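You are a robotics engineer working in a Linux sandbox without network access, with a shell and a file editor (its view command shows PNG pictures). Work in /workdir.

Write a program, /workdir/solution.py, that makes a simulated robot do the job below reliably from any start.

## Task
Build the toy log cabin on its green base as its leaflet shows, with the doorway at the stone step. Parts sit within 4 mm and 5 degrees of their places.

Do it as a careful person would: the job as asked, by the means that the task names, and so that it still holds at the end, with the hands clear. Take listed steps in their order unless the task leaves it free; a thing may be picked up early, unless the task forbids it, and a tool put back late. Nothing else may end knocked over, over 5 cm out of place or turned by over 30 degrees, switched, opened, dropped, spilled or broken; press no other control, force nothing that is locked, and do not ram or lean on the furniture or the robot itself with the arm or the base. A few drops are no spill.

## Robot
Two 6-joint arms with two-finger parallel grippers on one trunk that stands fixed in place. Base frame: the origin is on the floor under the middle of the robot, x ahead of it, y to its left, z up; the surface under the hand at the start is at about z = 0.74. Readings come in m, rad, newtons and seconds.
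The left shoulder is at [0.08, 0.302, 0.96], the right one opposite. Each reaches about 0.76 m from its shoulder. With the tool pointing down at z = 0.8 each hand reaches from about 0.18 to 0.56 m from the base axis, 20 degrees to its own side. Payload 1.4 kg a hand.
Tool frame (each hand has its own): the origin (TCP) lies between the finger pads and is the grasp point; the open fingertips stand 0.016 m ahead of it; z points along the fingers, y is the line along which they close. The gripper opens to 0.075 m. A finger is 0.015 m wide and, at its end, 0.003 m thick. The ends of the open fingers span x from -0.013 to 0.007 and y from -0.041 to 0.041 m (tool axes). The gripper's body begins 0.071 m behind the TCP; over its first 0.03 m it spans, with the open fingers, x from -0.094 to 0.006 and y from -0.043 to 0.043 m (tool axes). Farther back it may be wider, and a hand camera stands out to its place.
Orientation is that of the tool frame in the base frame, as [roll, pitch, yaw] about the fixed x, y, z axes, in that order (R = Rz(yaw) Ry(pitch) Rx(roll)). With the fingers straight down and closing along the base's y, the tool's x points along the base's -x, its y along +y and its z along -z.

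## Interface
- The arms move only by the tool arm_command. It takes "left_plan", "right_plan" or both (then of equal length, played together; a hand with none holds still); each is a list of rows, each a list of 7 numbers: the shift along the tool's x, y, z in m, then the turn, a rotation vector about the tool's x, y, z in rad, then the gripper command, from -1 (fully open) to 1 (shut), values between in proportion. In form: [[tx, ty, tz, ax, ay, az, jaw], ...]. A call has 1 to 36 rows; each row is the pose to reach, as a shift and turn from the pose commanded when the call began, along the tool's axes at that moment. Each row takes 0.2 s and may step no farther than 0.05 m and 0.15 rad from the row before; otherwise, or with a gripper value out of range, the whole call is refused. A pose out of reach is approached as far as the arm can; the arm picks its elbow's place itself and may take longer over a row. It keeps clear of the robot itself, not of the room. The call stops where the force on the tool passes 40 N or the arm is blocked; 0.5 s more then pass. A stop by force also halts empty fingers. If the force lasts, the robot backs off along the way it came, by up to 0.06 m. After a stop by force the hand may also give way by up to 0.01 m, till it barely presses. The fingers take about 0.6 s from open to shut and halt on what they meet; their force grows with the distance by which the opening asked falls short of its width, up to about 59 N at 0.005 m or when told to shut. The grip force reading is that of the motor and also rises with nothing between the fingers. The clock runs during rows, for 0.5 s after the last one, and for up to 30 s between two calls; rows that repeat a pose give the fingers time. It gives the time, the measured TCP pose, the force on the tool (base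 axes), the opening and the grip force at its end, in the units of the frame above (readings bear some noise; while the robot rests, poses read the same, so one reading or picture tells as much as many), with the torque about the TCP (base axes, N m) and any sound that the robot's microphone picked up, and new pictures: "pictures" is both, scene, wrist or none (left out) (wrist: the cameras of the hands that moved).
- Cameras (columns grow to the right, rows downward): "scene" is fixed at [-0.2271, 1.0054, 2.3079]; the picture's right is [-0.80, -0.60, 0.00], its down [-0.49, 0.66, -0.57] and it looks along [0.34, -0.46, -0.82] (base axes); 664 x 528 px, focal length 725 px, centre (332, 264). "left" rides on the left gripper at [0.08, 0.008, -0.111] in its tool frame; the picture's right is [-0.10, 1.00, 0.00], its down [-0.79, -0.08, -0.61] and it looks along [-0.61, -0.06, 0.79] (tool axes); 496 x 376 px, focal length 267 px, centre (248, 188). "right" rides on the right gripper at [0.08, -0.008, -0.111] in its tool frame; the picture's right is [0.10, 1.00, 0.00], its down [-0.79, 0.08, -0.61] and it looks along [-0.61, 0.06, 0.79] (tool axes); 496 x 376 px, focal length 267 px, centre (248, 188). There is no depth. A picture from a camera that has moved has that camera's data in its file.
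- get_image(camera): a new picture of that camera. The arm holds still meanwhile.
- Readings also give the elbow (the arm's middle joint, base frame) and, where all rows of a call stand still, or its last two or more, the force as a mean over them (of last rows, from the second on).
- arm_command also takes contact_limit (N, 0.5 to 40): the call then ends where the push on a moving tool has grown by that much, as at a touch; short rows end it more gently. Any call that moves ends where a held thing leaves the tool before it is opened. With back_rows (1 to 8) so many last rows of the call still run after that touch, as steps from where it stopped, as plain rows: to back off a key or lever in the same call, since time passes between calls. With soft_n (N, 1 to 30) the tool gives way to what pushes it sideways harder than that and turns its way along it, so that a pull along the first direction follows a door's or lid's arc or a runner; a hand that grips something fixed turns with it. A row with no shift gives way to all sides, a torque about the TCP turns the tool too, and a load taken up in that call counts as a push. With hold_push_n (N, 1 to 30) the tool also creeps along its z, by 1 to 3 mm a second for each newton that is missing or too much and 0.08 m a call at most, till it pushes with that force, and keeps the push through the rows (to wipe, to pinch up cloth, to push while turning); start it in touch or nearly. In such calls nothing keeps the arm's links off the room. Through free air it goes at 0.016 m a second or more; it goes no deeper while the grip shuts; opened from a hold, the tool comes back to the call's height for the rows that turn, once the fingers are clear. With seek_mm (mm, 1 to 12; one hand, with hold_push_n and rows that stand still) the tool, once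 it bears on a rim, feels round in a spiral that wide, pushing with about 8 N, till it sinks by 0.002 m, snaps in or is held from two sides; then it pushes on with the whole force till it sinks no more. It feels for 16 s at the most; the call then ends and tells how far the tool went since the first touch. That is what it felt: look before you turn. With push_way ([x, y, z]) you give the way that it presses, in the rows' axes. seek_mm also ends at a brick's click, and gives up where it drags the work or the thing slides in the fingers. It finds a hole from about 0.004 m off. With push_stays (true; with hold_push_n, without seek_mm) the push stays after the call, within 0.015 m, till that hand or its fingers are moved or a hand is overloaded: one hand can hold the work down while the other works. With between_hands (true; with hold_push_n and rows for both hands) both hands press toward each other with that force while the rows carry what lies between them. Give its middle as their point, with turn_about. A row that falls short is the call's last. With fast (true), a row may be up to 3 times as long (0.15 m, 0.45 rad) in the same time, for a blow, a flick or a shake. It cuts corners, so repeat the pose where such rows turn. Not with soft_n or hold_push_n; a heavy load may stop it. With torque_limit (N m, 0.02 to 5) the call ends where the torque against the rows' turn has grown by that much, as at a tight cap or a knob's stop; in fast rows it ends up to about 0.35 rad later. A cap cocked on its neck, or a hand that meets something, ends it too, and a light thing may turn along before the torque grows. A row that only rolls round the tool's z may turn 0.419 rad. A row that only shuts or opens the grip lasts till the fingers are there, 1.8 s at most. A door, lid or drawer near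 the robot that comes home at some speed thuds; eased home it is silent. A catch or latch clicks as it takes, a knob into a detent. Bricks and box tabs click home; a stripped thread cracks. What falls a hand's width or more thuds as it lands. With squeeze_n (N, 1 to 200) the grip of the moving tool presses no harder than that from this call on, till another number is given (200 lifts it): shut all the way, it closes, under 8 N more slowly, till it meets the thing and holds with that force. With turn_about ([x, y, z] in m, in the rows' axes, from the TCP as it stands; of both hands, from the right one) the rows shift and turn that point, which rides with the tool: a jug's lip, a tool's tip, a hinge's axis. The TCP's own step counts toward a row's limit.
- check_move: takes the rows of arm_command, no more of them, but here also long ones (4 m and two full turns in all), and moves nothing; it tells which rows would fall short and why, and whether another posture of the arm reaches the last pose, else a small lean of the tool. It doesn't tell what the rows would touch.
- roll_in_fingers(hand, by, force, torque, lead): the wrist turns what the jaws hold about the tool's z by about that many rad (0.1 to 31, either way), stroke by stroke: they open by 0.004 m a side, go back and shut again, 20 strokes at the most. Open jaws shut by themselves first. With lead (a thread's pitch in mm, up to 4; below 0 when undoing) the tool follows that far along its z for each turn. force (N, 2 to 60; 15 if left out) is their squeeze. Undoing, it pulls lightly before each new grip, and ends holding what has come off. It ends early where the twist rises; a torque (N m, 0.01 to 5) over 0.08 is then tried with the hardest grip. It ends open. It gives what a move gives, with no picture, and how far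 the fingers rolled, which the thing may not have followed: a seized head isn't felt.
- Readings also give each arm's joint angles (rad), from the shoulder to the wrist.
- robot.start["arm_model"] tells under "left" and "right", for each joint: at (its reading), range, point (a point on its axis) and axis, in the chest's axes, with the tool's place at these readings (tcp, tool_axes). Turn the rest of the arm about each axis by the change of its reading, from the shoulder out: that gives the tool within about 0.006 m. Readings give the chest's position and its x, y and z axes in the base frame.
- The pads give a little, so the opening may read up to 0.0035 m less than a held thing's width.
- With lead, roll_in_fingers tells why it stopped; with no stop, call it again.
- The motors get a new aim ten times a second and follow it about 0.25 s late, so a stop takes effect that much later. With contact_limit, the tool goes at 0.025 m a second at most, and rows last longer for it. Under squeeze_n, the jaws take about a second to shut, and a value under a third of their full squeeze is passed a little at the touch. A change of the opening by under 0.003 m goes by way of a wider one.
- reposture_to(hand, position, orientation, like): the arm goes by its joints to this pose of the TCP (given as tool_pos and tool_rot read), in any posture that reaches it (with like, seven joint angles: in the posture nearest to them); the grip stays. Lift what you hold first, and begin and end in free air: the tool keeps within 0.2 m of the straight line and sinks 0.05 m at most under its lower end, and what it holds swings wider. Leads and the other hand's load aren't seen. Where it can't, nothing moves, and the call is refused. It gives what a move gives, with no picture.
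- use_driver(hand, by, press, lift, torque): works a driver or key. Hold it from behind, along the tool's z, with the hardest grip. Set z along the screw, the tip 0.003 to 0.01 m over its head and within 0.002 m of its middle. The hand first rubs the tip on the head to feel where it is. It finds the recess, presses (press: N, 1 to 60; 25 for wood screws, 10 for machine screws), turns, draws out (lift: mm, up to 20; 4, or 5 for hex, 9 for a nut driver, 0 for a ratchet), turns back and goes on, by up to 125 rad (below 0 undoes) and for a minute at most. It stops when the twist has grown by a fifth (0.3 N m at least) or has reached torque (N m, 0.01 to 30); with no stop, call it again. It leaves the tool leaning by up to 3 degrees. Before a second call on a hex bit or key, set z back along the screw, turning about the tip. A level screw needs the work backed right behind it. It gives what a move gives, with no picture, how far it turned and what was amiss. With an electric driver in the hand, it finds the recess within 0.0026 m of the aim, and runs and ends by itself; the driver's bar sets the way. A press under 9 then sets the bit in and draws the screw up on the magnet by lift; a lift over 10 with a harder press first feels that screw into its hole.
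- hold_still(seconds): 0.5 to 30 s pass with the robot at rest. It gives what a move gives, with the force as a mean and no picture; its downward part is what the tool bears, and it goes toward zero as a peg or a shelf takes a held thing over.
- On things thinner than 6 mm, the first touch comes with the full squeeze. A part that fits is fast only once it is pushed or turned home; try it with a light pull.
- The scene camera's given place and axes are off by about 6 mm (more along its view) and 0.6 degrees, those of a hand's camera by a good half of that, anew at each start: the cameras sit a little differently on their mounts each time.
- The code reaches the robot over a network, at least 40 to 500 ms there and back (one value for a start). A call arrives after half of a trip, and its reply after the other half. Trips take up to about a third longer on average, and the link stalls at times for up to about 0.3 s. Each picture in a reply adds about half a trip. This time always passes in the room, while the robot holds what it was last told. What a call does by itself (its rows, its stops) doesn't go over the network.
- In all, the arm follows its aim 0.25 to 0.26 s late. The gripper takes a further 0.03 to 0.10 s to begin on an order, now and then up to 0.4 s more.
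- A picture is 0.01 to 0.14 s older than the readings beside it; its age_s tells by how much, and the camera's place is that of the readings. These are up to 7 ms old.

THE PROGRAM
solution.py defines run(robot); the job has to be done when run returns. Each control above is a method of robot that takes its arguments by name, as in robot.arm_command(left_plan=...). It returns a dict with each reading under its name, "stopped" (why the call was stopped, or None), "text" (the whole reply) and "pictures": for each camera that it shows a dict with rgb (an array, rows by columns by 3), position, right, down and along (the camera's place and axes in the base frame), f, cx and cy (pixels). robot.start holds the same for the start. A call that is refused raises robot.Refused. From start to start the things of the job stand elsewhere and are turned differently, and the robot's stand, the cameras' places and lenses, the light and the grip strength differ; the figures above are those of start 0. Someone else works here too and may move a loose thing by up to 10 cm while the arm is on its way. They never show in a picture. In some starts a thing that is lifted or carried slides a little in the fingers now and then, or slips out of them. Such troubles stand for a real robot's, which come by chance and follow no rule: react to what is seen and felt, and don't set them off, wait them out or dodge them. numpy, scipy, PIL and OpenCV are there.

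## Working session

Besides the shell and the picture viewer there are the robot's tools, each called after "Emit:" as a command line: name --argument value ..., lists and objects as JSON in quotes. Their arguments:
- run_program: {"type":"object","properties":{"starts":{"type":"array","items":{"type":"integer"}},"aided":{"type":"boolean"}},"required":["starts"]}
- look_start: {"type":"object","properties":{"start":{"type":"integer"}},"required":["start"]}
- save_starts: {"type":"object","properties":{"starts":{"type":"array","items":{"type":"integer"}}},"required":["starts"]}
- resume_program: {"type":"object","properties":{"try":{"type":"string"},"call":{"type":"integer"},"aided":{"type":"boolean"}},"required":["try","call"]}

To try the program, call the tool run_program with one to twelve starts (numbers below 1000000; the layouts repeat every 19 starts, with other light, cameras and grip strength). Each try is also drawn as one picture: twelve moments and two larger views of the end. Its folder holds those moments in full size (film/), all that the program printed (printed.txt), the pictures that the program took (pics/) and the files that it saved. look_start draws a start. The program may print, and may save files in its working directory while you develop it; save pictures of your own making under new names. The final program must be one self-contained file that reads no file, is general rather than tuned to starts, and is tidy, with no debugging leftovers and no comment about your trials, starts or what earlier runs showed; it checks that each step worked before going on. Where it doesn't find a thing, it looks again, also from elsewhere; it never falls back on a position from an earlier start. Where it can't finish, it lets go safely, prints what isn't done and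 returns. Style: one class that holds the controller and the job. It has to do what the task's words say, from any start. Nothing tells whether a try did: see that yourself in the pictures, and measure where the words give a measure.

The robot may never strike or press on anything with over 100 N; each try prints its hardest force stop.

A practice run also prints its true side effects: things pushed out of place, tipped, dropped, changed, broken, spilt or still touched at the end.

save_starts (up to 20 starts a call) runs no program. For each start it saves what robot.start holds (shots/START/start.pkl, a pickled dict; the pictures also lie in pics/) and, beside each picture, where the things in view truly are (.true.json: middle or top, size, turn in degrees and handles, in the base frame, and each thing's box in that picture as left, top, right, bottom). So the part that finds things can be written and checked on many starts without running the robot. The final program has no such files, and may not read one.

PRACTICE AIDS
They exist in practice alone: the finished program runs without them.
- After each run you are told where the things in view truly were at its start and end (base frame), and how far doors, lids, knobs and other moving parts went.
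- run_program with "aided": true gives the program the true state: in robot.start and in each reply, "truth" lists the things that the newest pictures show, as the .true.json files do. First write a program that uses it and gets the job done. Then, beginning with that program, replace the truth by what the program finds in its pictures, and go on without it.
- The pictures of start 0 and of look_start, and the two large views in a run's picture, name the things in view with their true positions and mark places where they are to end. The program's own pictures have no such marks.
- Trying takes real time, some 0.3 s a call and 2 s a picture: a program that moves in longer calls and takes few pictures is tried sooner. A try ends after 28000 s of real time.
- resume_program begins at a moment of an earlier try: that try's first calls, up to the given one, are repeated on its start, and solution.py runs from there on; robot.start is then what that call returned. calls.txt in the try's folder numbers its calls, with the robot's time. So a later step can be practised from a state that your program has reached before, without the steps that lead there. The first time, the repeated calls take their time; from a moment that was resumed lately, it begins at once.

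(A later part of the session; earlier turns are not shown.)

```bash
cd /workdir; for s in 3 8 6 1; do echo == $s; grep -E "plan|STOP|SLIP|forget|room|gripped" runs/013_start$s/log.txt | cut -c1-170; done
```

```text
== 3
c28 p20 room 0.98 [0.75, -0.02] 0 [-0.625, 0.58]
c28 p20 plan long log left 1.0 [0.406, 0.226] (-12, 0, 0, -20, 0, 0) seat 0
c32 p21 gripped 19.9 of 21.0
c47 p28 plan short log left 0.2 [0.393, 0.454] (0, 0, 90, 0, 0, 0) seat 1
c50 p29 gripped 53.5 of 54.0
c62 p35 plan short log left 0.4 [0.325, 0.377] (0, 0, 90, 20, 0, 0) seat 2
c66 p36 gripped 53.6 of 54.0
c77 p42 plan medium log right 0.3 [0.416, -0.19] (-3, 0, 0, 20, 0, 0) seat 3
c79 p43 plan medium log right 0.3 [0.431, -0.302] (-3, 0, 0, 20, 0, 0) seat 3
c83 p44 gripped 19.7 of 21.0
c97 p50 plan medium log right 0.0 [0.481, -0.161] (-3, 0, 0, 0, 0, 0) seat 4
c102 p52 gripped 19.7 of 21.0
c112 p57 plan long log left 0.8 [0.462, 0.251] (-12, 0, 0, -20, 0, 0) seat 5
c116 p58 gripped 19.9 of 21.0
c130 p64 plan short log left 0.3 [0.588, 0.46] (0, 0, 90, 20, 0, 0) seat 6
c136 p66 gripped 53.8 of 54.0
c146 p71 plan short log left 0.8 [0.613, 0.357] (0, 0, 90, 30, 0, 0) seat 7
c151 p73 gripped 53.3 of 54.0
c160 p78 plan medium log right 0.3 [0.402, -0.36] (-3, 0, 0, 20, 0, 0) seat 8
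c164 p79 gripped 19.8 of 21.0
c176 p84 plan medium log right 0.0 [0.38, -0.249] (-3, 0, 0, 0, 0, 0) seat 9
c180 p85 gripped 19.6 of 21.0
c189 p90 plan long log left 0.9 [0.352, 0.238] (-12, 0, 0, -20, 0, 0) seat 10
c194 p91 gripped 19.8 of 21.0
c205 p96 plan long log left 0.0 [0.576, 0.268] (-12, 0, 0, 10, 0, 0) seat 11
c212 p98 gripped 19.4 of 21.0
c223 p104 plan gable right 0.4 [0.388, -0.426] (-14, 0, 0, 20, 0, 0) seat 12
c228 p105 gripped 17.7 of 17.8
c247 p119 plan gable left 0.0 [0.31, 0.038] (-14, 0, 0, 10, 0, 0) seat 12
c251 p120 gripped 17.5 of 17.8
c282 p140 plan gable right 0.3 [0.37, -0.544] (-14, 0, 0, 20, 0, 0) seat 13
c285 p141 gripped 17.6 of 17.8
c300 p149 plan gable right 0.0 [0.459, -0.067] (-14, 0, 0, 0, 0, 0) seat 13
c303 p150 gripped 17.5 of 17.8
c314 p156 plan ridge beam left 8.5 [0.645, 0.044] (-14, 0, 0, 45, 0, 30) seat 14
c318 p157 gripped 11.4 of 12.0
c407 p191 plan gable right 0.0 [0.459, -0.071] (-14, 0, 0, 0, 0, 0) seat 13
c411 p192 gripped 17.4 of 17.8
c429 p201 plan ridge beam right 0.1 [0.381, -0.254] (-14, 0, 0, 10, 0, 0) seat 14
c433 p202 gripped 11.6 of 12.0
c454 p210 plan roof panel right 2.7 [0.646, -0.424] (0, 0, 90, 50, 0, 0) seat 15
c455 p211 plan roof panel right 3.3 [0.646, -0.424] (0, -15, 90, 50, 0, 0) seat 15
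c456 p212 plan roof panel right 3.5 [0.644, -0.424] (0, -15, 90, 45, 0, 0) seat 15
c459 p213 gripped 5.1 of 5.4
c491 p225 plan roof panel right 2.7 [0.503, -0.019] (0, 0, 90, 50, 0, 0) seat 15
c492 p226 plan roof panel right 3.2 [0.502, -0.019] (0, 0, 90, 55, 0, 0) seat 15
c493 p227 plan roof panel right 3.3 [0.502, -0.019] (0, -15, 90, 50, 0, 0) seat 15
c498 p228 gripped 4.8 of 5.4
c513 p236 plan roof panel right 2.7 [0.503, -0.019] (0, 0, 90, 50, 0, 0) seat 15
c514 p237 plan roof panel right 3.2 [0.503, -0.019] (0, 0, 90, 55, 0, 0) seat 15
c517 p238 gripped 4.9 of 5.4
c530 p244 plan roof panel right 0.8 [0.651, -0.183] (0, 0, 90, 30, 0, 0) seat 16
c535 p246 gripped 5.1 of 5.4
c546 p251 plan chimney left 0.8 [0.297, 0.23] (0, 0, 0, -20, 0, 0) seat 17
c551 p252 gripped 25.3 of 26.0
c623 p280 plan roof panel right 2.8 [0.505, -0.02] (0, 0, 90, 50, 0, 0) seat 15
c628 p281 gripped 4.9 of 5.4
c652 p291 forget chimney
c654 p293 plan roof panel right 2.8 [0.505, -0.018] (0, 0, 90, 50, 0, 0) seat 15
c655 p294 plan roof panel right 3.2 [0.505, -0.018] (0, 0, 90, 55, 0, 0) seat 15
c660 p295 gripped 4.6 of 5.4
c676 p303 plan roof panel right 2.8 [0.504, -0.019] (0, 0, 90, 50, 0, 0) seat 15
== 8
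c36 p28 room 0.91 [0.585, 0.025] 0 [-0.64, 0.57]
c36 p28 plan long log left 0.2 [0.314, 0.202] (-12, 0, 0, 0, 0, 0) seat 0
c40 p29 gripped 20.1 of 21.0
c51 p35 plan long log left 15.6 [0.179, 0.198] (70, 0, 0, -10, -24, 0) [0.39, 0.32]
c55 p36 gripped 20.1 of 21.0
c57 p37 STOP stopped in row 22 (left hand): the held thing left the tool; the commanded pose is now the measured one []
c58 p37 SLIPPED
c59 p37 forget long log
c73 p47 plan short log left 0.2 [0.327, 0.334] (0, 0, 90, 0, 0, 0) seat 1
c77 p48 gripped 53.4 of 54.0
c85 p53 plan short log left 0.4 [0.241, 0.323] (0, 0, 90, -10, 0, 0) seat 2
c88 p54 gripped 53.4 of 54.0
c99 p59 plan medium log right 0.3 [0.231, -0.396] (-3, 0, 0, -10, 0, 0) seat 3
c103 p60 gripped 20.0 of 21.0
c268 p93 plan medium log left 0.1 [0.42, -0.067] (-3, 0, 0, 10, 0, 0) seat 3
c275 p95 gripped 19.7 of 21.0
c283 p100 plan medium log right 0.3 [0.257, -0.322] (-3, 0, 0, -10, 0, 0) seat 4
c287 p101 gripped 19.8 of 21.0
c461 p135 plan medium log left 0.1 [0.419, -0.072] (-3, 0, 0, 10, 0, 0) seat 4
c467 p137 gripped 19.6 of 21.0
c486 p144 plan long log left 0.0 [0.425, 0.208] (-12, 0, 0, 0, 0, 0) seat 5
c489 p145 gripped 19.8 of 21.0
c505 p153 plan long log left 0.0 [0.328, -0.022] (-12, 0, 0, 0, 0, 0) seat 5
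c508 p154 gripped 19.7 of 21.0
c517 p159 plan short log left 0.3 [0.262, 0.422] (0, 0, 90, -10, 0, 0) seat 6
c521 p160 gripped 53.7 of 54.0
c530 p165 plan short log left 11.4 [0.182, 0.392] (-20, 0, 0, 40, 24, 0) [0.47, 0.08]
c534 p166 gripped 19.4 of 21.0
c543 p171 plan short log left 0.0 [0.468, 0.082] (0, 0, 90, 0, 0, 0) seat 7
c546 p172 gripped 53.7 of 54.0
c557 p177 plan medium log right 0.3 [0.207, -0.254] (-3, 0, 0, -10, 0, 0) seat 8
c559 p178 plan medium log right 0.8 [0.207, -0.254] (-3, 0, 0, -20, 0, 0) seat 8
c565 p182 plan medium log right 0.9 [0.227, -0.261] (-3, 0, 0, -10, -8, 0) seat 8
c566 p183 plan medium log right 0.9 [0.227, -0.261] (-3, 0, 0, -10, 8, 0) seat 8
c567 p184 plan medium log right 1.1 [0.227, -0.261] (-18, 0, 0, -10, 0, 0) seat 8
c568 p185 plan medium log right 1.3 [0.227, -0.261] (15, 0, 0, -10, 0, 0) seat 8
c571 p187 plan medium log right 1.4 [0.207, -0.254] (-3, 0, 0, -20, 8, 0) seat 8
c572 p188 plan medium log right 1.7 [0.242, -0.265] (-18, 0, 0, -10, 8, 0) seat 8
c574 p190 forget medium log
c595 p209 plan medium log right 0.3 [0.209, -0.183] (-3, 0, 0, -10, 0, 0) seat 8
c596 p210 plan medium log right 0.8 [0.269, -0.184] (-3, 0, 0, -20, 0, 0) seat 8
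c597 p211 plan medium log right 0.9 [0.208, -0.183] (-3, 0, 0, -10, -8, 0) seat 8
c598 p212 plan medium log right 0.9 [0.269, -0.184] (-3, 0, 0, -10, 8, 0) seat 8
== 6
c34 p23 room 0.93 [0.79, -0.075] 0 [-0.64, 0.57]
c34 p23 plan short log left 4.2 [0.359, 0.295] (20, 0, 0, 45, 0, 0) seat 0
c38 p24 gripped 19.6 of 21.0
c50 p30 plan short log right 0.4 [0.35, -0.041] (0, 0, 90, 20, 0, 0) seat 0
c54 p31 gripped 53.5 of 54.0
c65 p36 plan short log left 0.5 [0.396, 0.398] (0, 0, 90, 20, 0, 0) seat 1
c69 p37 gripped 53.4 of 54.0
c82 p43 plan long log right 0.2 [0.326, 0.068] (-12, 0, 0, 0, 0, 0) seat 2
c86 p44 gripped 19.8 of 21.0
c97 p50 plan medium log right 0.0 [0.423, -0.2] (-3, 0, 0, 10, 0, 0) seat 3
c100 p51 gripped 19.9 of 21.0
c108 p56 plan medium log right 0.3 [0.406, -0.382] (-3, 0, 0, 20, 0, 0) seat 4
c111 p57 gripped 19.4 of 21.0
c120 p62 plan short log left 4.3 [0.462, 0.391] (20, 0, 0, 40, 8, 0) seat 5
c125 p63 gripped 19.3 of 21.0
c137 p68 plan short log left 0.6 [0.623, 0.397] (0, 0, 90, 20, 0, 0) seat 6
c140 p70 forget long log
c140 p70 forget chimney
c140 p70 forget short log
c146 p75 plan short log left 0.8 [0.622, 0.397] (0, 0, 90, 20, 0, 0) seat 6
c153 p77 gripped 53.7 of 54.0
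c172 p85 plan long log left 0.3 [0.41, 0.201] (-12, 0, 0, 20, 0, 0) seat 7
c175 p86 gripped 20.0 of 21.0
c188 p92 plan medium log right 0.4 [0.384, -0.299] (-3, 0, 0, 10, 0, 0) seat 8
c194 p93 gripped 19.6 of 21.0
c206 p99 plan medium log right 0.3 [0.416, -0.262] (-3, 0, 0, 20, 0, 0) seat 9
c209 p100 gripped 19.4 of 21.0
c218 p105 plan long log left 0.9 [0.477, 0.197] (-12, 0, 0, 30, 0, 0) seat 10
c223 p106 gripped 19.7 of 21.0
c232 p111 plan long log left 0.3 [0.562, 0.233] (-12, 0, 0, 20, 0, 0) seat 11
c236 p112 gripped 19.7 of 21.0
c247 p118 plan gable right 0.0 [0.51, -0.472] (-14, 0, 0, 10, 0, 0) seat 12
c251 p119 gripped 17.6 of 17.8
c263 p125 plan gable right 2.7 [0.436, -0.555] (15, 0, 0, 20, 0, 0) seat 13
c267 p126 gripped 17.3 of 17.8
c269 p127 STOP stopped in row 24 (right hand): the force on the tool passed its limit at 40 N (the readings are from after the stop); the commanded pose is now the measur
c271 p128 forget ridge beam
c271 p128 forget roof panel
c271 p128 forget chimney
c272 p128 STOP stopped in row 4 (right hand): the force on the tool passed its limit at 40 N (the readings are from after the stop); the commanded pose is now the measure
c288 p136 plan ridge beam right 14.0 [0.713, -0.055] (-74, 0, 0, 45, 0, -15) [0.43, -0.32]
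c289 p137 forget chimney
c303 p140 plan ridge beam right 10.2 [0.714, -0.055] (-14, 0, 0, 50, 0, -30) seat 14
c305 p141 forget ridge beam
c306 p141 STOP stopped in row 5 (right hand): the force on the tool passed its limit at 40 N (the readings are from after the stop); the commanded pose is now the measure
c308 p142 forget chimney
c309 p142 STOP stopped in row 5 (right hand): the force on the tool passed its limit at 40 N (the readings are from after the stop); the commanded pose is now the measure
c312 p143 STOP None ['left hand out of reach, approached as far as the arm can: row 13 (row 13: the arm would meet the other arm; short by 0.018 m and 0.105 rad)']
c315 p146 STOP None ['left hand out of reach, approached as far as the arm can: row 8 (row 8: the arm would meet the other arm; short by 0.003 m and 0.017 rad)']
c319 p147 STOP stopped in row 4 (right hand): the force on the tool passed its limit at 40 N (the readings are from after the stop); the commanded pose is now the measure
c321 p148 forget medium log
c322 p149 forget chimney
c327 p153 forget roof panel
c327 p153 forget roof panel
c328 p153 STOP None ["left hand out of reach, approached as far as the arm can: row 1 (row 1: the arm can't take that pose from this posture; short by 0.006 m and 0.017 r
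c331 p155 plan ridge beam right 14.8 [0.716, -0.051] (-72, 0, 0, 40, -16, 0) [0.35, -0.2]
c332 p155 STOP None ['right hand out of reach, approached as far as the arm can: row 18 (row 18: the arm would meet the other arm; short by 0.006 m and 0.035 rad)']
c332 p156 plan ridge beam right 14.0 [0.714, -0.054] (-74, 0, 0, 45, 0, -15) [0.39, -0.32]
c333 p156 STOP None ['right hand out of reach, approached as far as the arm can: row 1 (row 1: the arm would meet the other arm; short by 0.003 m and 0.0 rad)']
c333 p157 plan ridge beam right 15.8 [0.714, -0.055] (-72, 0, 0, 30, -16, 0) [0.39, -0.32]
c334 p157 STOP None ['right hand out of reach, approached as far as the arm can: row 1 (row 1: the arm would meet the other arm; short by 0.005 m and 0.0 rad)']
c335 p158 STOP None ['right hand out of reach, approached as far as the arm can: row 3 (row 3: the arm would meet the other arm; short by 0.007 m and 0.017 rad)']
c335 p158 plan ridge beam right 15.8 [0.714, -0.055] (-74, 0, 0, 40, -16, 0) [0.43, -0.28]
c336 p158 STOP None ['right hand out of reach, approached as far as the arm can: row 2 (row 2: the arm would meet the other arm; short by 0.006 m and 0.017 rad)']
c347 p160 gripped 11.0 of 12.0
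c349 p161 STOP None ['right hand out of reach, approached as far as the arm can: row 3 (row 3: the arm would meet the other arm; short by 0.033 m and 0.017 rad)']
c352 p162 STOP None ['right hand out of reach, approached as far as the arm can: row 1 (row 1: the arm would meet the other arm; short by 0.009 m and 0.017 rad)']
c355 p163 STOP None ['right hand out of reach, approached as far as the arm can: row 3 (row 3: the arm would meet the other arm; short by 0.027 m and 0.017 rad)']
c358 p164 STOP None ['right hand out of reach, approached as far as the arm can: row 1 (row 1: the arm would meet the other arm; short by 0.017 m and 0.017 rad)']
c361 p165 STOP None ['right hand out of reach, approached as far as the arm can: row 2 (row 2: the arm would meet the other arm; short by 0.004 m and 0.0 rad)']
c364 p166 STOP None ['right hand out of reach, approached as far as the arm can: row 1 (row 1: the arm would meet the other arm; short by 0.02 m and 0.035 rad)']
c367 p167 STOP None ['right hand out of reach, approached as far as the arm can: row 1 (row 1: the arm would meet the other arm; short by 0.02 m and 0.035 rad)']
c370 p168 STOP None ['right hand out of reach, approached as far as the arm can: row 1 (row 1: the arm would meet the other arm; short by 0.023 m and 0.035 rad)']
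c373 p169 STOP None ['right hand out of reach, approached as far as the arm can: row 1 (row 1: the arm would meet the other arm; short by 0.021 m and 0.035 rad)']
c376 p170 STOP None ['right hand out of reach, approached as far as the arm can: row 1 (row 1: the arm would meet the other arm; short by 0.025 m and 0.035 rad)']
c379 p171 STOP None ['right hand out of reach, approached as far as the arm can: row 1 (row 1: the arm would meet the other arm; short by 0.022 m and 0.035 rad)']
c382 p172 STOP None ['right hand out of reach, approached as far as the arm can: row 1 (row 1: the arm would meet the other arm; short by 0.024 m and 0.035 rad)']
c385 p173 STOP None ['right hand out of reach, approached as far as the arm can: row 1 (row 1: the arm would meet the other arm; short by 0.024 m and 0.035 rad)']
c388 p174 STOP None ['right hand out of reach, approached as far as the arm can: row 1 (row 1: the arm would meet the other arm; short by 0.025 m and 0.035 rad)']
c391 p175 STOP None ['right hand out of reach, approached as far as the arm can: row 1 (row 1: the arm would meet the other arm; short by 0.024 m and 0.035 rad)']
c394 p176 STOP None ['right hand out of reach, approached as far as the arm can: row 1 (row 1: the arm would meet the other arm; short by 0.023 m and 0.035 rad)']
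c397 p177 STOP None ['right hand out of reach, approached as far as the arm can: row 1 (row 1: the arm would meet the other arm; short by 0.024 m and 0.035 rad)']
c400 p178 STOP None ['right hand out of reach, approached as far as the arm can: row 1 (row 1: the arm would meet the other arm; short by 0.023 m and 0.035 rad)']
c403 p179 STOP None ['right hand out of reach, approached as far as the arm can: row 1 (row 1: the arm would meet the other arm; short by 0.024 m and 0.035 rad)']
c406 p180 STOP None ['right hand out of reach, approached as far as the arm can: row 1 (row 1: the arm would meet the other arm; short by 0.022 m and 0.035 rad)']
c409 p181 STOP None ['right hand out of reach, approached as far as the arm can: row 1 (row 1: the arm would meet the other arm; short by 0.024 m and 0.035 rad)']
c412 p182 STOP None ['right hand out of reach, approached as far as the arm can: row 1 (row 1: the arm would meet the other arm; short by 0.026 m and 0.035 rad)']
c415 p183 STOP None ['right hand out of reach, approached as far as the arm can: row 1 (row 1: the arm would meet the other arm; short by 0.029 m and 0.052 rad)']
c418 p184 STOP None ['right hand out of reach, approached as far as the arm can: row 1 (row 1: the arm would meet the other arm; short by 0.031 m and 0.035 rad)']
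c421 p185 STOP None ['right hand out of reach, approached as far as the arm can: row 1 (row 1: the arm would meet the other arm; short by 0.027 m and 0.052 rad)']
c424 p186 STOP None ['right hand out of reach, approached as far as the arm can: row 1 (row 1: the arm would meet the other arm; short by 0.03 m and 0.035 rad)']
c427 p187 STOP None ['right hand out of reach, approached as far as the arm can: row 1 (row 1: the arm would meet the other arm; short by 0.027 m and 0.035 rad)']
c430 p188 STOP None ['right hand out of reach, approached as far as the arm can: row 1 (row 1: the arm would meet the other arm; short by 0.027 m and 0.035 rad)']
c433 p189 STOP None ['right hand out of reach, approached as far as the arm can: row 1 (row 1: the arm would meet the other arm; short by 0.027 m and 0.035 rad)']
c436 p190 STOP None ['right hand out of reach, approached as far as the arm can: row 1 (row 1: the arm would meet the other arm; short by 0.029 m and 0.035 rad)']
c439 p191 STOP None ['right hand out of reach, approached as far as the arm can: row 1 (row 1: the arm would meet the other arm; short by 0.028 m and 0.052 rad)']
c442 p192 STOP None ['right hand out of reach, approached as far as the arm can: row 1 (row 1: the arm would meet the other arm; short by 0.029 m and 0.035 rad)']
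c445 p193 STOP None ['right hand out of reach, approached as far as the arm can: row 1 (row 1: the arm would meet the other arm; short by 0.026 m and 0.035 rad)']
c448 p194 STOP None ['right hand out of reach, approached as far as the arm can: row 1 (row 1: the arm would meet the other arm; short by 0.028 m and 0.035 rad)']
c451 p195 STOP None ['right hand out of reach, approached as far as the arm can: row 1 (row 1: the arm would meet the other arm; short by 0.024 m and 0.035 rad)']
c454 p196 STOP None ['right hand out of reach, approached as far as the arm can: row 1 (row 1: the arm would meet the other arm; short by 0.026 m and 0.035 rad)']
c459 p197 STOP None ['right hand out of reach, approached as far as the arm can: row 1 (row 1: the arm would meet the other arm; short by 0.004 m and 0.0 rad)']
c461 p198 forget ridge beam
c462 p198 STOP None ['right hand out of reach, approached as far as the arm can: row 1 (row 1: the arm would meet the other arm; short by 0.017 m and 0.035 rad)']
== 1
c18 p13 room 0.94 [0.75, 0.055] 2 [-0.63, 0.565]
c18 p13 plan short log left 1.1 [0.424, 0.475] (0, 0, 90, -10, 0, 0) seat 0
c22 p14 gripped 53.6 of 54.0
c27 p17 forget long log
c51 p26 plan long log left 0.3 [0.456, 0.206] (-12, 0, 0, 10, 0, 0) seat 1
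c54 p27 gripped 19.5 of 21.0
c67 p33 plan short log left 0.2 [0.536, 0.365] (0, 0, 90, 0, 0, 0) seat 2
c70 p34 gripped 53.4 of 54.0
c79 p39 plan medium log right 0.0 [0.382, -0.192] (-3, 0, 0, 10, 0, 0) seat 3
c85 p40 gripped 19.6 of 21.0
c97 p46 plan medium log right 0.0 [0.399, -0.31] (-3, 0, 0, 0, 0, 0) seat 4
c100 p47 gripped 19.6 of 21.0
c112 p53 plan short log left 1.2 [0.34, 0.478] (0, 0, 90, -20, 0, 0) seat 5
c117 p54 gripped 53.2 of 54.0
c128 p59 plan long log left 0.3 [0.547, 0.22] (-12, 0, 0, 10, 0, 0) seat 6
c132 p60 gripped 19.6 of 21.0
c141 p65 plan short log left 2.5 [0.591, 0.476] (20, 0, 0, 30, 0, 0) seat 7
c146 p67 gripped 19.3 of 21.0
c155 p72 plan medium log right 0.0 [0.435, -0.36] (-3, 0, 0, 10, 0, 0) seat 8
c160 p73 gripped 19.7 of 21.0
c175 p79 plan medium log right 0.0 [0.375, -0.261] (-3, 0, 0, 0, 0, 0) seat 9
c179 p80 gripped 19.4 of 21.0
c192 p87 plan long log left 0.0 [0.328, 0.292] (-12, 0, 0, 10, 0, 0) seat 10
c196 p88 gripped 19.7 of 21.0
c211 p95 plan long log left 0.3 [0.4, 0.205] (-12, 0, 0, 20, 0, 0) seat 11
c216 p96 gripped 19.5 of 21.0
c226 p101 plan gable right 0.0 [0.385, -0.515] (-14, 0, 0, 10, 0, 0) seat 12
c230 p102 gripped 17.6 of 17.8
c251 p112 plan gable right 0.0 [0.527, -0.493] (-14, 0, 0, 10, 0, 0) seat 13
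c254 p113 gripped 17.5 of 17.8
c264 p118 plan ridge beam left 3.0 [0.648, 0.24] (0, 0, 90, 30, 0, 0) seat 14
c269 p119 gripped 6.1 of 6.5
c287 p127 plan roof panel right 1.6 [0.565, -0.253] (0, 0, 90, 40, 0, 0) seat 15
c292 p128 gripped 5.0 of 5.4
c303 p135 plan roof panel left 0.0 [0.43, 0.006] (0, 0, 90, 0, 0, 0) seat 15
c308 p136 gripped 5.1 of 5.4
c318 p143 plan roof panel left 0.0 [0.428, 0.006] (0, 0, 90, 0, 0, 0) seat 15
c322 p144 gripped 5.1 of 5.4
c337 p152 plan roof panel left 0.0 [0.428, 0.006] (0, 0, 90, 0, 0, 0) seat 15
c341 p153 gripped 5.0 of 5.4
c354 p161 plan roof panel left 0.0 [0.427, 0.006] (0, 0, 90, 0, 0, 0) seat 15
c357 p162 gripped 4.9 of 5.4
c367 p168 plan roof panel right 6.3 [0.785, -0.275] (0, -26, 90, 50, 0, 0) seat 16
c374 p171 plan roof panel right 8.6 [0.788, -0.276] (0, -26, 90, 50, 0, 0) seat 16
c375 p172 plan roof panel right 9.1 [0.788, -0.276] (-38, -26, 90, 50, 0, 0) [0.51, -0.24]
c376 p173 plan roof panel right 9.3 [0.788, -0.276] (0, -26, 90, 50, 0, -15) seat 16
c377 p174 plan roof panel right 10.6 [0.788, -0.276] (0, -26, 90, 50, 0, 0) seat 16
c378 p175 plan roof panel right 10.8 [0.788, -0.276] (-76, -26, 90, 50, 0, 0) [0.43, -0.36]
c379 p176 plan roof panel right 11.1 [0.788, -0.276] (-38, -26, 90, 50, 0, 0) [0.47, -0.28]
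c380 p177 plan roof panel right 11.3 [0.788, -0.276] (0, -26, 90, 50, 0, -15) seat 16
c381 p178 plan roof panel right 12.2 [0.788, -0.276] (-38, -26, 90, 50, 0, -15) [0.55, -0.36]
c384 p180 plan roof panel right 12.6 [0.788, -0.276] (0, -26, 90, 50, 0, 0) seat 16
c393 p183 plan roof panel right 12.9 [0.791, -0.273] (-76, -26, 90, 50, 0, 0) [0.51, -0.36]
c394 p184 plan roof panel right 12.9 [0.79, -0.278] (-76, -26, 90, 45, 0, 0) [0.51, -0.32]
c395 p185 forget roof panel
c396 p185 STOP stopped in row 2 (right hand): the force on the tool passed its limit at 40 N (the readings are from after the stop); the commanded pose is now the measure
```

View /workdir/runs/013_start3/film.png

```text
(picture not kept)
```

```bash
cd /workdir && awk '{split($1,a,"c"); if (a[2]>=223 && a[2]<=314) print}' runs/013_start3/log.txt | grep -v " drive \| miss \| travel " | cut -c1-230
```

```text
c223 p104 fit han:0.64 bas:0.77 med:0.92 roo:0.96 med:0.94 med:0.44 sho:1.0 lon:0.99 lon:0.9 lon:0.91 sho:0.96 lon:0.89 sho:0.99 med:0.98 sho:1.0
c223 p104 seen left 1.5s [-0.4 -0.2  0.5  0.1 -0.1  0.1]
c223 p104 seated long log [ 0.2  2.9 -0.5 -0.   0.3 -0.4] [-0.099, -0.767] 0.91
c223 p104 seated long log [ 1.3  2.2  0.  -0.4  0.2 -0.6] [0.306, -0.041] 0.89
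c223 p104 survey 0 17
c223 p104 plan gable right 0.4 [0.388, -0.426] (-14, 0, 0, 20, 0, 0) seat 12
c225 p105 fit han:0.73 bas:0.26/0.07 lon:0.8/0.09 roo:0.91 gab:0.92
c225 p105 new chimney 1.64 0.09 0
c225 p105 seen right 0.6s [-0.5  2.1  0.4 -0.3 -0.1 -0. ]
c228 p105 gripped 17.7 of 17.8
c229 p106 fit han:0.66 bas:0.34/0.08 lon:0.83/0.17 roo:0.73 gab:0.8
c229 p106 seen right 0.5s [-0.7  0.7  0.3 -0.2 -0.1 -0. ] held [-1.4 -0.   0.  -0.  -0.2  0. ]
c230 p107 fit han:0.46 bas:0.69 med:0.97 roo:0.93 med:1.0 med:1.0 sho:0.89 lon:1.0 lon:0.93 lon:0.93 sho:0.88 lon:0.96 sho:1.0 med:0.84 gab:0.33 rid:0.97 sho:0.72
c230 p107 refit gable 0.35 [-2.4 -0.   1.5 -0.1 -8.4  0.1]
c230 p107 refit gable 0.3 [-0.8 -0.   0.  -0.1  0.7  0. ]
c230 p107 refit gable 0.29 [-1.4 -0.   0.1 -0.1  1.   0.1]
c230 p107 refit gable 0.3 [-0.6 -0.   0.  -0.1  0.6  0. ]
c230 p107 refit gable 0.38 [-0.7 -0.   4.3  0.1 -1.4  0. ]
c230 p107 refit gable 0.11 [-9.4 -0.2 -2.1 -0.2 -0.2  0. ]
c230 p107 refit gable 0.06 [11.8 -0.2  1.6  0.  -0.8 -0.1]
c230 p107 seen right 7.0s [ 0.8  1.4 -1.1 -0.  -0.2 -0.3] held [-1.1  0.   0.3 -0.  -0.3  0. ]
c231 p108 fit han:0.61 bas:0.33 med:0.98 med:0.8 sho:0.88/0.11 lon:1.0 chi:0.76/0.36 gab:0.55 sho:1.0
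c231 p108 seen right 0.5s [ 3.8  0.1 -1.2  0.   0.7  0.2] held [-1.1  0.   0.2 -0.   0.   0. ]
c233 p109 fit han:0.54 bas:0.47 med:0.92 med:0.77 sho:0.86/0.08 lon:1.0 chi:0.71/0.48 gab:0.6 sho:1.0
c233 p109 seen right 0.7s [ 0.4  0.8 -0.1 -0.1  0.2  0.1] held [-1.   0.   0.2 -0.1  0.   0. ]
c237 p110 fit han:0.58 bas:0.47 med:0.98/0.06 med:0.71 sho:0.93/0.09 chi:0.76/0.57 gab:0.56 sho:1.0
c237 p110 seen right 0.5s [ 0.1  0.  -0.4  0.   0.1  0.1] held [-1.1  0.1  0.2 -0.   0.   0. ]
c237 p110 lower [-2.7  0.5  1.5  0.7  0.6 -0.4] 0.56
c239 p111 fit han:0.72 bas:0.71 med:0.98 med:0.92 sho:0.86/0.14 lon:0.98 chi:0.59/0.29 gab:0.9 sho:0.75
c239 p111 seen right 1.1s [ 0.5  1.3 -0.1 -0.2  0.1 -0.3]
c240 p112 fit han:0.73 bas:0.72 med:0.93 roo:1.0 med:0.94 med:0.97 sho:1.0 lon:0.95 lon:0.4 lon:0.8 sho:1.0 lon:0.81 sho:1.0 chi:0.76/0.21 med:0.98 gab:0.68 rid:0.97 sho:1.0
c240 p112 seen right 1.4s [ 0.9  0.2 -0.6  0.   0.2 -0.1]
c240 p112 seated long log [ 0.4  3.   0.8 -0.7  1.2 -0.5] [2.067, -0.3] 0.8
c241 p113 fit han:0.57 bas:0.64 med:0.84 roo:0.99 med:0.72 med:0.76 sho:0.87/0.08 lon:1.0 lon:1.0 lon:0.94 sho:1.0 lon:0.84 sho:1.0 chi:0.84/0.22 med:0.99 gab:0.95 rid:0.95 sho:0.95
c241 p113 seen right 1.2s [-0.2 -0.5 -0.2  0.1 -0.   0.1]
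c241 p113 seated long log [ 0.6  2.   0.3 -0.6 -0.  -0.3] [0.308, 0.321] 0.84
c241 p113 survey 35 17
c242 p114 fit han:0.75 roo:0.99 roo:0.96
c242 p114 seen right 0.5s [ 0.8  0.8 -0.8 -0.2  0.1 -0.1]
c242 p114 survey 3 17
c243 p115 fit han:0.75 roo:0.98
c243 p115 seen right 0.4s [ 0.8  0.4 -0.1 -0.1  0.2  0. ]
c243 p115 survey 2 17
c244 p116 fit han:0.58
c244 p116 seen right 0.3s [ 0.  0. -0. -0.  0.  0.]
c244 p116 survey 27 17
c245 p117 fit han:0.69 roo:0.97
c245 p117 seen right 0.4s [-0.6  0.5 -0.2 -0.1 -0.1  0.3]
c245 p117 survey 2 17
c246 p118 fit han:0.52 bas:0.35 med:1.0 roo:0.97 lon:0.96 lon:0.91 lon:0.81 roo:0.92 med:0.83 rid:0.99
c246 p118 seen right 0.7s [-0.9 -1.  -0.   0.1 -0.   0.4]
c246 p118 survey 12 17
c247 p119 fit han:0.71 roo:0.97 roo:0.98
c247 p119 seen right 0.5s [-0.1  0.   0.   0.   0.1  0.3]
c247 p119 survey 1 17
c247 p119 plan gable left 0.0 [0.31, 0.038] (-14, 0, 0, 10, 0, 0) seat 12
c249 p120 fit han:0.46 bas:0.22 med:0.92 med:0.93 med:0.94 sho:0.83 lon:1.0/0.08 lon:0.95/0.12 lon:0.92 sho:0.95 sho:0.9/0.07 med:0.91 gab:0.96 sho:0.92
c249 p120 seen left 1.1s [ 1.3  0.9 -0.5 -0.2  0.1 -0.3]
c251 p120 gripped 17.5 of 17.8
c252 p121 fit han:0.49 bas:0.22 med:0.85/0.04 med:0.93 med:0.91 sho:0.75 lon:0.98/0.05 lon:0.95/0.34 lon:1.0 sho:0.95 sho:0.81/0.07 gab:0.94 sho:0.88
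c252 p121 seen left 0.7s [ 0.5 -0.5 -0.2  0.1  0.1 -0.1] held [-0.2  0.1  0.2 -0.  -0.1  0.1]
c253 p122 fit han:0.48 bas:0.56 med:0.88 roo:0.93 med:0.95 med:0.86 sho:1.0 lon:1.0 lon:0.88 lon:0.95 sho:1.0 lon:0.98 sho:0.97 roo:0.95 med:0.86 gab:1.0 rid:0.96 sho:0.77
c253 p122 seen left 1.8s [ 0.6 -1.4 -0.3  0.2  0.1  0. ] held [-0.3  0.1  0.3 -0.2  0.1  0.1]
c257 p123 fit han:0.46 bas:0.71 med:0.91 roo:0.93 med:0.93 med:0.65 sho:1.0 lon:0.92 lon:0.79 lon:0.95 sho:0.97 lon:0.97 sho:0.96 roo:0.94 med:0.8 gab:0.92 rid:1.0 sho:0.89
c257 p123 seen left 1.8s [-0.2  0.8  0.7 -0.2 -0.  -0.1] held [-0.2  0.1  0.3 -0.2  0.  -0. ]
c260 p124 fit han:0.56 bas:0.54 med:0.93 roo:0.92 med:1.0 med:1.0 sho:1.0 lon:0.96 lon:0.9 lon:0.95 sho:1.0 lon:0.98 sho:0.95 med:0.94 gab:0.95 rid:1.0 sho:0.94
c260 p124 seen left 1.7s [ 0.1  0.  -0.  -0.  -0.   0. ] held [-0.3  0.   0.2 -0.   0.1  0.1]
c260 p124 lower [ 0.7 -0.8  1.3 -0.8 -0.6 -0.1] 0.95
c262 p125 fit han:0.65 bas:0.78 med:0.96 roo:0.95 med:1.0 med:1.0 sho:1.0 lon:1.0 lon:0.91 lon:0.84 sho:1.0 lon:0.95 sho:0.97 roo:0.95 med:0.91 gab:0.93 rid:0.96 sho:0.97
c262 p125 seen left 1.2s [-0.6  0.5 -0.1  0.  -0.1 -0.1]
c262 p125 seated gable [ 2.3 -0.4 -0.3  0.3  0.1  0. ] [-0.191, -0.311] 0.93
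c262 p125 survey 1 17
c262 p125 survey 165 17
c263 p126 fit han:0.62 bas:1.0 med:0.99 roo:0.98 med:0.99 med:0.85 sho:1.0 lon:0.93 lon:0.92 lon:0.97 sho:0.96 lon:0.91 sho:0.98 roo:0.97 med:1.0 gab:0.82 rid:0.98 sho:0.93
c263 p126 seen left 1.5s [ 0.  -0.1 -0.2  0.   0.1  0. ]
c263 p126 survey 150 17
c264 p127 fit han:0.67 bas:0.42/0.08 med:0.99 roo:0.98 med:1.0 med:1.0 lon:0.94 lon:0.99 sho:0.97 lon:0.86 sho:1.0/0.04 chi:1.0/0.06 med:0.99 gab:0.92 rid:0.99
c264 p127 seen left 1.0s [ 0.2  0.6 -0.9 -0.1  0.   0.2]
c264 p127 survey 128 17
c266 p128 fit han:0.66 roo:0.97
c266 p128 seen right 0.3s [ 1.4  0.8 -0.5 -0.2  0.3 -0.1]
c266 p128 survey 121 17
c267 p129 fit han:0.66 bas:0.4/0.06 roo:0.96 lon:0.86/0.08 sho:0.93/0.07 roo:0.99
c267 p129 seen right 0.6s [ 0.5 -0.3 -1.2  0.3 -0.   0.2]
c267 p129 survey 90 17
c269 p130 fit han:0.52 chi:0.98/0.04
c269 p130 seen left 0.4s [-0.9  0.4 -0.4 -0.1 -0.3 -0.3]
c269 p130 survey 46 17
c270 p131 fit han:0.76 bas:0.44 med:0.94 med:0.98 med:0.99 sho:1.0 lon:1.0 lon:0.94 lon:0.99 sho:0.99 lon:0.88 sho:0.99 med:0.95 gab:0.98 rid:1.0 sho:1.0
c270 p131 seen left 1.3s [ 0.5  0.5  0.2 -0.2  0.1 -0. ]
c270 p131 survey 33 17
c271 p132 fit han:0.53
c271 p132 seen left 0.2s [-0.  0. -0. -0. -0.  0.]
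c271 p132 survey 9 17
c273 p133 fit han:0.71 roo:0.97
c273 p133 seen right 0.3s [ 0.8  1.3 -0.3 -0.4  0.2 -0.1]
c273 p133 survey 8 17
c274 p134 fit han:0.73 roo:0.99 roo:0.99
c274 p134 seen right 0.3s [ 0.7  0.5 -1.2 -0.2  0.  -0. ]
c274 p134 survey 6 17
c276 p135 fit han:0.69 bas:0.41/0.04 med:0.48 chi:0.98/0.04
c276 p135 seen left 0.3s [-1.2 -0.3 -0.6  0.1 -0.3  0.1]
c276 p135 survey 5 17
c277 p136 fit han:0.72 bas:0.67 med:1.0 roo:1.0 med:0.95 med:0.99 sho:1.0 lon:1.0 lon:0.94 lon:0.98 lon:0.74 roo:1.0 med:1.0 gab:0.72 rid:0.96 sho:0.99
c277 p136 seen left 1.1s [ 1.6  2.   0.  -0.  -0.  -0.1]
c277 p136 survey 4 17
c278 p137 fit han:0.84 bas:0.65 med:1.0 lon:0.95 sho:0.97 sho:0.95 chi:0.97/0.06 med:0.97
c278 p137 seen left 0.6s [ 1.1 -0.6 -1.5  0.2  0.2  0. ]
c278 p137 survey 1 17
c279 p138 fit han:0.83
c279 p138 seen left 0.3s [-0. -0.  0. -0. -0. -0.]
c279 p138 survey 1 17
c281 p139 fit han:0.5
c281 p139 seen right 0.4s [-0. -0.  0.  0. -0.  0.]
c281 p139 survey 117 17
c282 p140 fit han:0.62 bas:0.35/0.12 roo:0.74 roo:0.99 rid:0.96
c282 p140 new gable 0.95 0.87 0
c282 p140 seen right 0.5s [-0.8  1.   0.6 -0.2 -0.1 -0.1]
c282 p140 plan gable right 0.3 [0.37, -0.544] (-14, 0, 0, 20, 0, 0) seat 13
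c283 p141 fit han:0.58 gab:0.86
c283 p141 seen right 0.3s [ 0.9  1.7  0.6 -0.3  0.2  0.1]
c285 p141 gripped 17.6 of 17.8
c286 p142 fit han:0.44 gab:0.76
c286 p142 seen right 0.3s [ 0. -0. -0.  0. -0.  0.] held [ 0.4  0.1  0.2  0.1  0.2 -0. ]
c287 p143 fit han:0.44 bas:0.57 med:1.0 roo:0.94 med:0.96 med:0.75 sho:0.98 lon:0.96 lon:0.84 lon:0.84 sho:0.84 lon:0.95 sho:0.74 roo:1.0 med:1.0 gab:0.53 rid:1.0 sho:0.95 gab:0.8
c287 p143 seen right 1.7s [ 1.   0.4 -0.4  0.1  0.1 -0.3] held [ 0.6 -0.   0.2  0.2  0.   0. ]
c291 p144 fit han:0.39 bas:0.46 med:1.0 roo:0.96 med:0.92 med:0.7 sho:0.98 lon:0.92 lon:0.75 lon:0.88 sho:0.88 lon:0.95 sho:0.76 roo:1.0 med:1.0 gab:0.57 rid:1.0 sho:0.87 gab:0.76
c291 p144 seen right 1.8s [-0.7  0.3  0.1 -0.1 -0.1  0.2] held [ 0.5 -0.   0.3  0.   0.1 -0.1]
c294 p145 fit han:0.49 bas:0.52 med:1.0 roo:0.92 med:0.93 med:0.66 sho:0.91 lon:0.96 lon:0.84 lon:0.75 sho:0.78 lon:0.94 sho:0.92 roo:0.97 med:1.0 gab:0.49 rid:1.0 sho:0.88 gab:0.83
c294 p145 seen right 2.0s [ 0.4 -0.  -0.   0.   0.1 -0. ] held [ 0.5 -0.   0.3  0.1  0.1  0. ]
c296 p146 fit han:0.53 bas:0.53 med:1.0 roo:0.94 med:0.9 med:0.76 sho:0.98/0.04 lon:0.96 lon:0.84 lon:0.79 sho:0.65 lon:0.88 sho:0.92 roo:1.0 med:1.0 gab:0.4 rid:0.92 sho:0.91 gab:0.76
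c296 p146 seen right 1.9s [ 0.5 -0.2  0.4  0.1  0.1  0. ] held [ 0.6 -0.1  0.3  0.2 -0.   0. ]
c296 p146 lower [ 1.3  1.2  0.8  2.2 -0.7  0. ] 0.76
c298 p147 fit han:0.45 bas:0.61 med:1.0 roo:0.96 med:0.95 med:0.9 sho:1.0 lon:0.99 lon:0.82 lon:0.93 sho:1.0 lon:1.0 sho:1.0 roo:0.97 med:1.0 gab:0.83 rid:0.97 sho:1.0 gab:0.58
c298 p147 refit gable 0.75 [ 2.9  0.8  1.2  0.9  0.7 -0.6]
c298 p147 refit gable 0.74 [ 1.2  0.6  1.   0.6 -0.2 -0.4]
c298 p147 refit gable 0.3 [-4.4  0.3  2.   0.1 -4.9 -0.4]
c298 p147 seen right 5.5s [-0.2 -0.6  0.1  0.1  0.   0. ]
c298 p147 seated gable [ 1.7 -0.8 -0.6 -0.2  0.3 -0.1] [-0.418, -0.771] 0.83
c298 p147 seated gable [ 5.6  1.3  1.3  0.5 -0.2 -0.4] [1.188, 1.465] 0.75
c299 p148 fit han:0.65 bas:0.73 med:0.98 roo:0.98 med:0.81 med:0.98 sho:0.99 lon:0.98 lon:0.97 lon:0.75 sho:0.97 lon:0.82 sho:0.97 chi:0.65/0.17 med:1.0 gab:0.66 rid:0.95 sho:1.0 gab:0.67
c299 p148 refit gable 0.63 [-0.   0.1  0.1  0.1 -0.   0. ]
c299 p148 refit gable 0.78 [-0.1 -0.1 -0.1  0.   0.   0. ]
c299 p148 refit gable 0.79 [-0.1 -0.1 -0.1 -0.   0.   0. ]
c299 p148 seen right 4.6s [-0.4  1.1 -0.8  0.1  0.1 -0.2]
c299 p148 seated gable [ 3.7  1.   0.   0.3 -0.1  0.1] [-0.054, 0.13] 0.79
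c300 p149 fit han:0.66 bas:0.55 med:1.0 roo:0.98 med:0.95 med:0.84 sho:0.86 lon:0.96 lon:0.86 lon:0.91 sho:0.8 lon:0.74 sho:1.0 roo:0.97 med:1.0 gab:0.79 rid:0.95 sho:1.0 gab:0.78
c300 p149 seen right 1.7s [ 1.   0.6  0.2  0.2  0.  -0.2]
c300 p149 seated gable [ 4.2  0.8 -0.1  0.2 -0.2  0. ] [-0.244, 0.083] 0.78
c300 p149 plan gable right 0.0 [0.459, -0.067] (-14, 0, 0, 0, 0, 0) seat 13
c301 p150 fit han:0.8 bas:0.72 med:1.0 roo:0.96 med:0.98 med:0.84 sho:0.9 lon:1.0 lon:0.86 lon:0.91 sho:0.95 lon:0.94 sho:1.0 roo:0.96 med:1.0 gab:0.8 rid:0.95 sho:0.95 gab:0.89
c301 p150 seen right 1.5s [-0.2 -0.2 -0.2  0.1 -0.1 -0.1]
c303 p150 gripped 17.5 of 17.8
c304 p151 fit han:0.55 bas:0.65 med:1.0 roo:0.95 med:0.95 med:0.8 sho:0.99 lon:0.99 lon:0.79 lon:0.92 sho:0.91 lon:0.88 sho:1.0 roo:0.95 med:1.0 gab:0.8 rid:1.0 sho:1.0 gab:0.91
c304 p151 seen right 1.8s [-0.3  0.6  0.8  0.  -0.1 -0. ] held [0.7 0.1 0.6 0.  0.1 0.1]
c305 p152 fit han:0.47 bas:0.51 med:1.0 roo:0.92 med:0.96 med:0.86 sho:0.99 lon:0.99 lon:0.93 lon:0.97 sho:0.84 lon:0.9 sho:1.0 roo:0.99 med:1.0 gab:0.62 rid:1.0 sho:0.96 gab:0.73
c305 p152 seen right 1.8s [-0.5 -1.5 -0.4  0.2  0.   0.1] held [0.7 0.  0.6 0.  0.1 0. ]
c307 p153 fit han:0.37 bas:0.48 med:1.0 roo:0.91 med:0.96 med:0.92 sho:0.97 lon:0.99 lon:0.81 lon:0.95 sho:0.89 lon:0.88 sho:1.0 roo:1.0 med:0.97 gab:0.61 rid:1.0 sho:0.97 gab:0.76
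c307 p153 seen right 2.0s [ 0.2  1.4  0.5 -0.2 -0.  -0.1] held [0.7 0.1 0.6 0.1 0.1 0.1]
c310 p154 fit han:0.47 bas:0.47 med:1.0 roo:0.91 med:0.92 med:0.83 sho:0.97 lon:0.98 lon:0.86 lon:0.9 sho:0.8 lon:0.9 sho:1.0 roo:0.8 med:1.0 gab:0.57 rid:1.0 sho:1.0 gab:0.8
c310 p154 seen right 2.0s [ 0.4 -0.3  0.1  0.1  0.1 -0. ] held [ 0.7  0.1  0.5 -0.   0.1  0.1]
c312 p155 fit han:0.36 bas:0.45 med:1.0 roo:0.92 med:0.96 med:0.85 sho:0.99 lon:0.99 lon:0.76 lon:0.93 sho:0.89 lon:0.91 sho:1.0 med:1.0 gab:0.41 sho:0.9 gab:0.89
c312 p155 seen right 1.7s [-0.3 -0.1 -0.3 -0.  -0.   0. ] held [0.7 0.  0.5 0.  0.1 0. ]
c312 p155 lower [ 1.1  0.8  1.3  0.2 -0.9 -0.1] 0.89
c314 p156 fit han:0.69 bas:0.83 med:1.0 roo:0.98 med:1.0 med:0.95 sho:0.87 lon:0.97 lon:0.9 lon:0.92 sho:1.0 lon:0.85 sho:1.0 roo:0.95 med:1.0 gab:0.73 rid:1.0 sho:1.0 gab:0.88
c314 p156 seen right 1.8s [-0.2  0.9  0.5 -0.1 -0.1  0. ]
c314 p156 seated gable [ 2.1 -0.4 -0.5 -0.1  0.3 -0.1] [-0.315, -0.768] 0.73
c314 p156 seated gable [ 3.3  0.6 -0.2 -0.1  0.3  0.1] [0.058, -0.379] 0.88
c314 p156 plan ridge beam left 8.5 [0.645, 0.044] (-14, 0, 0, 45, 0, 30) seat 14
```

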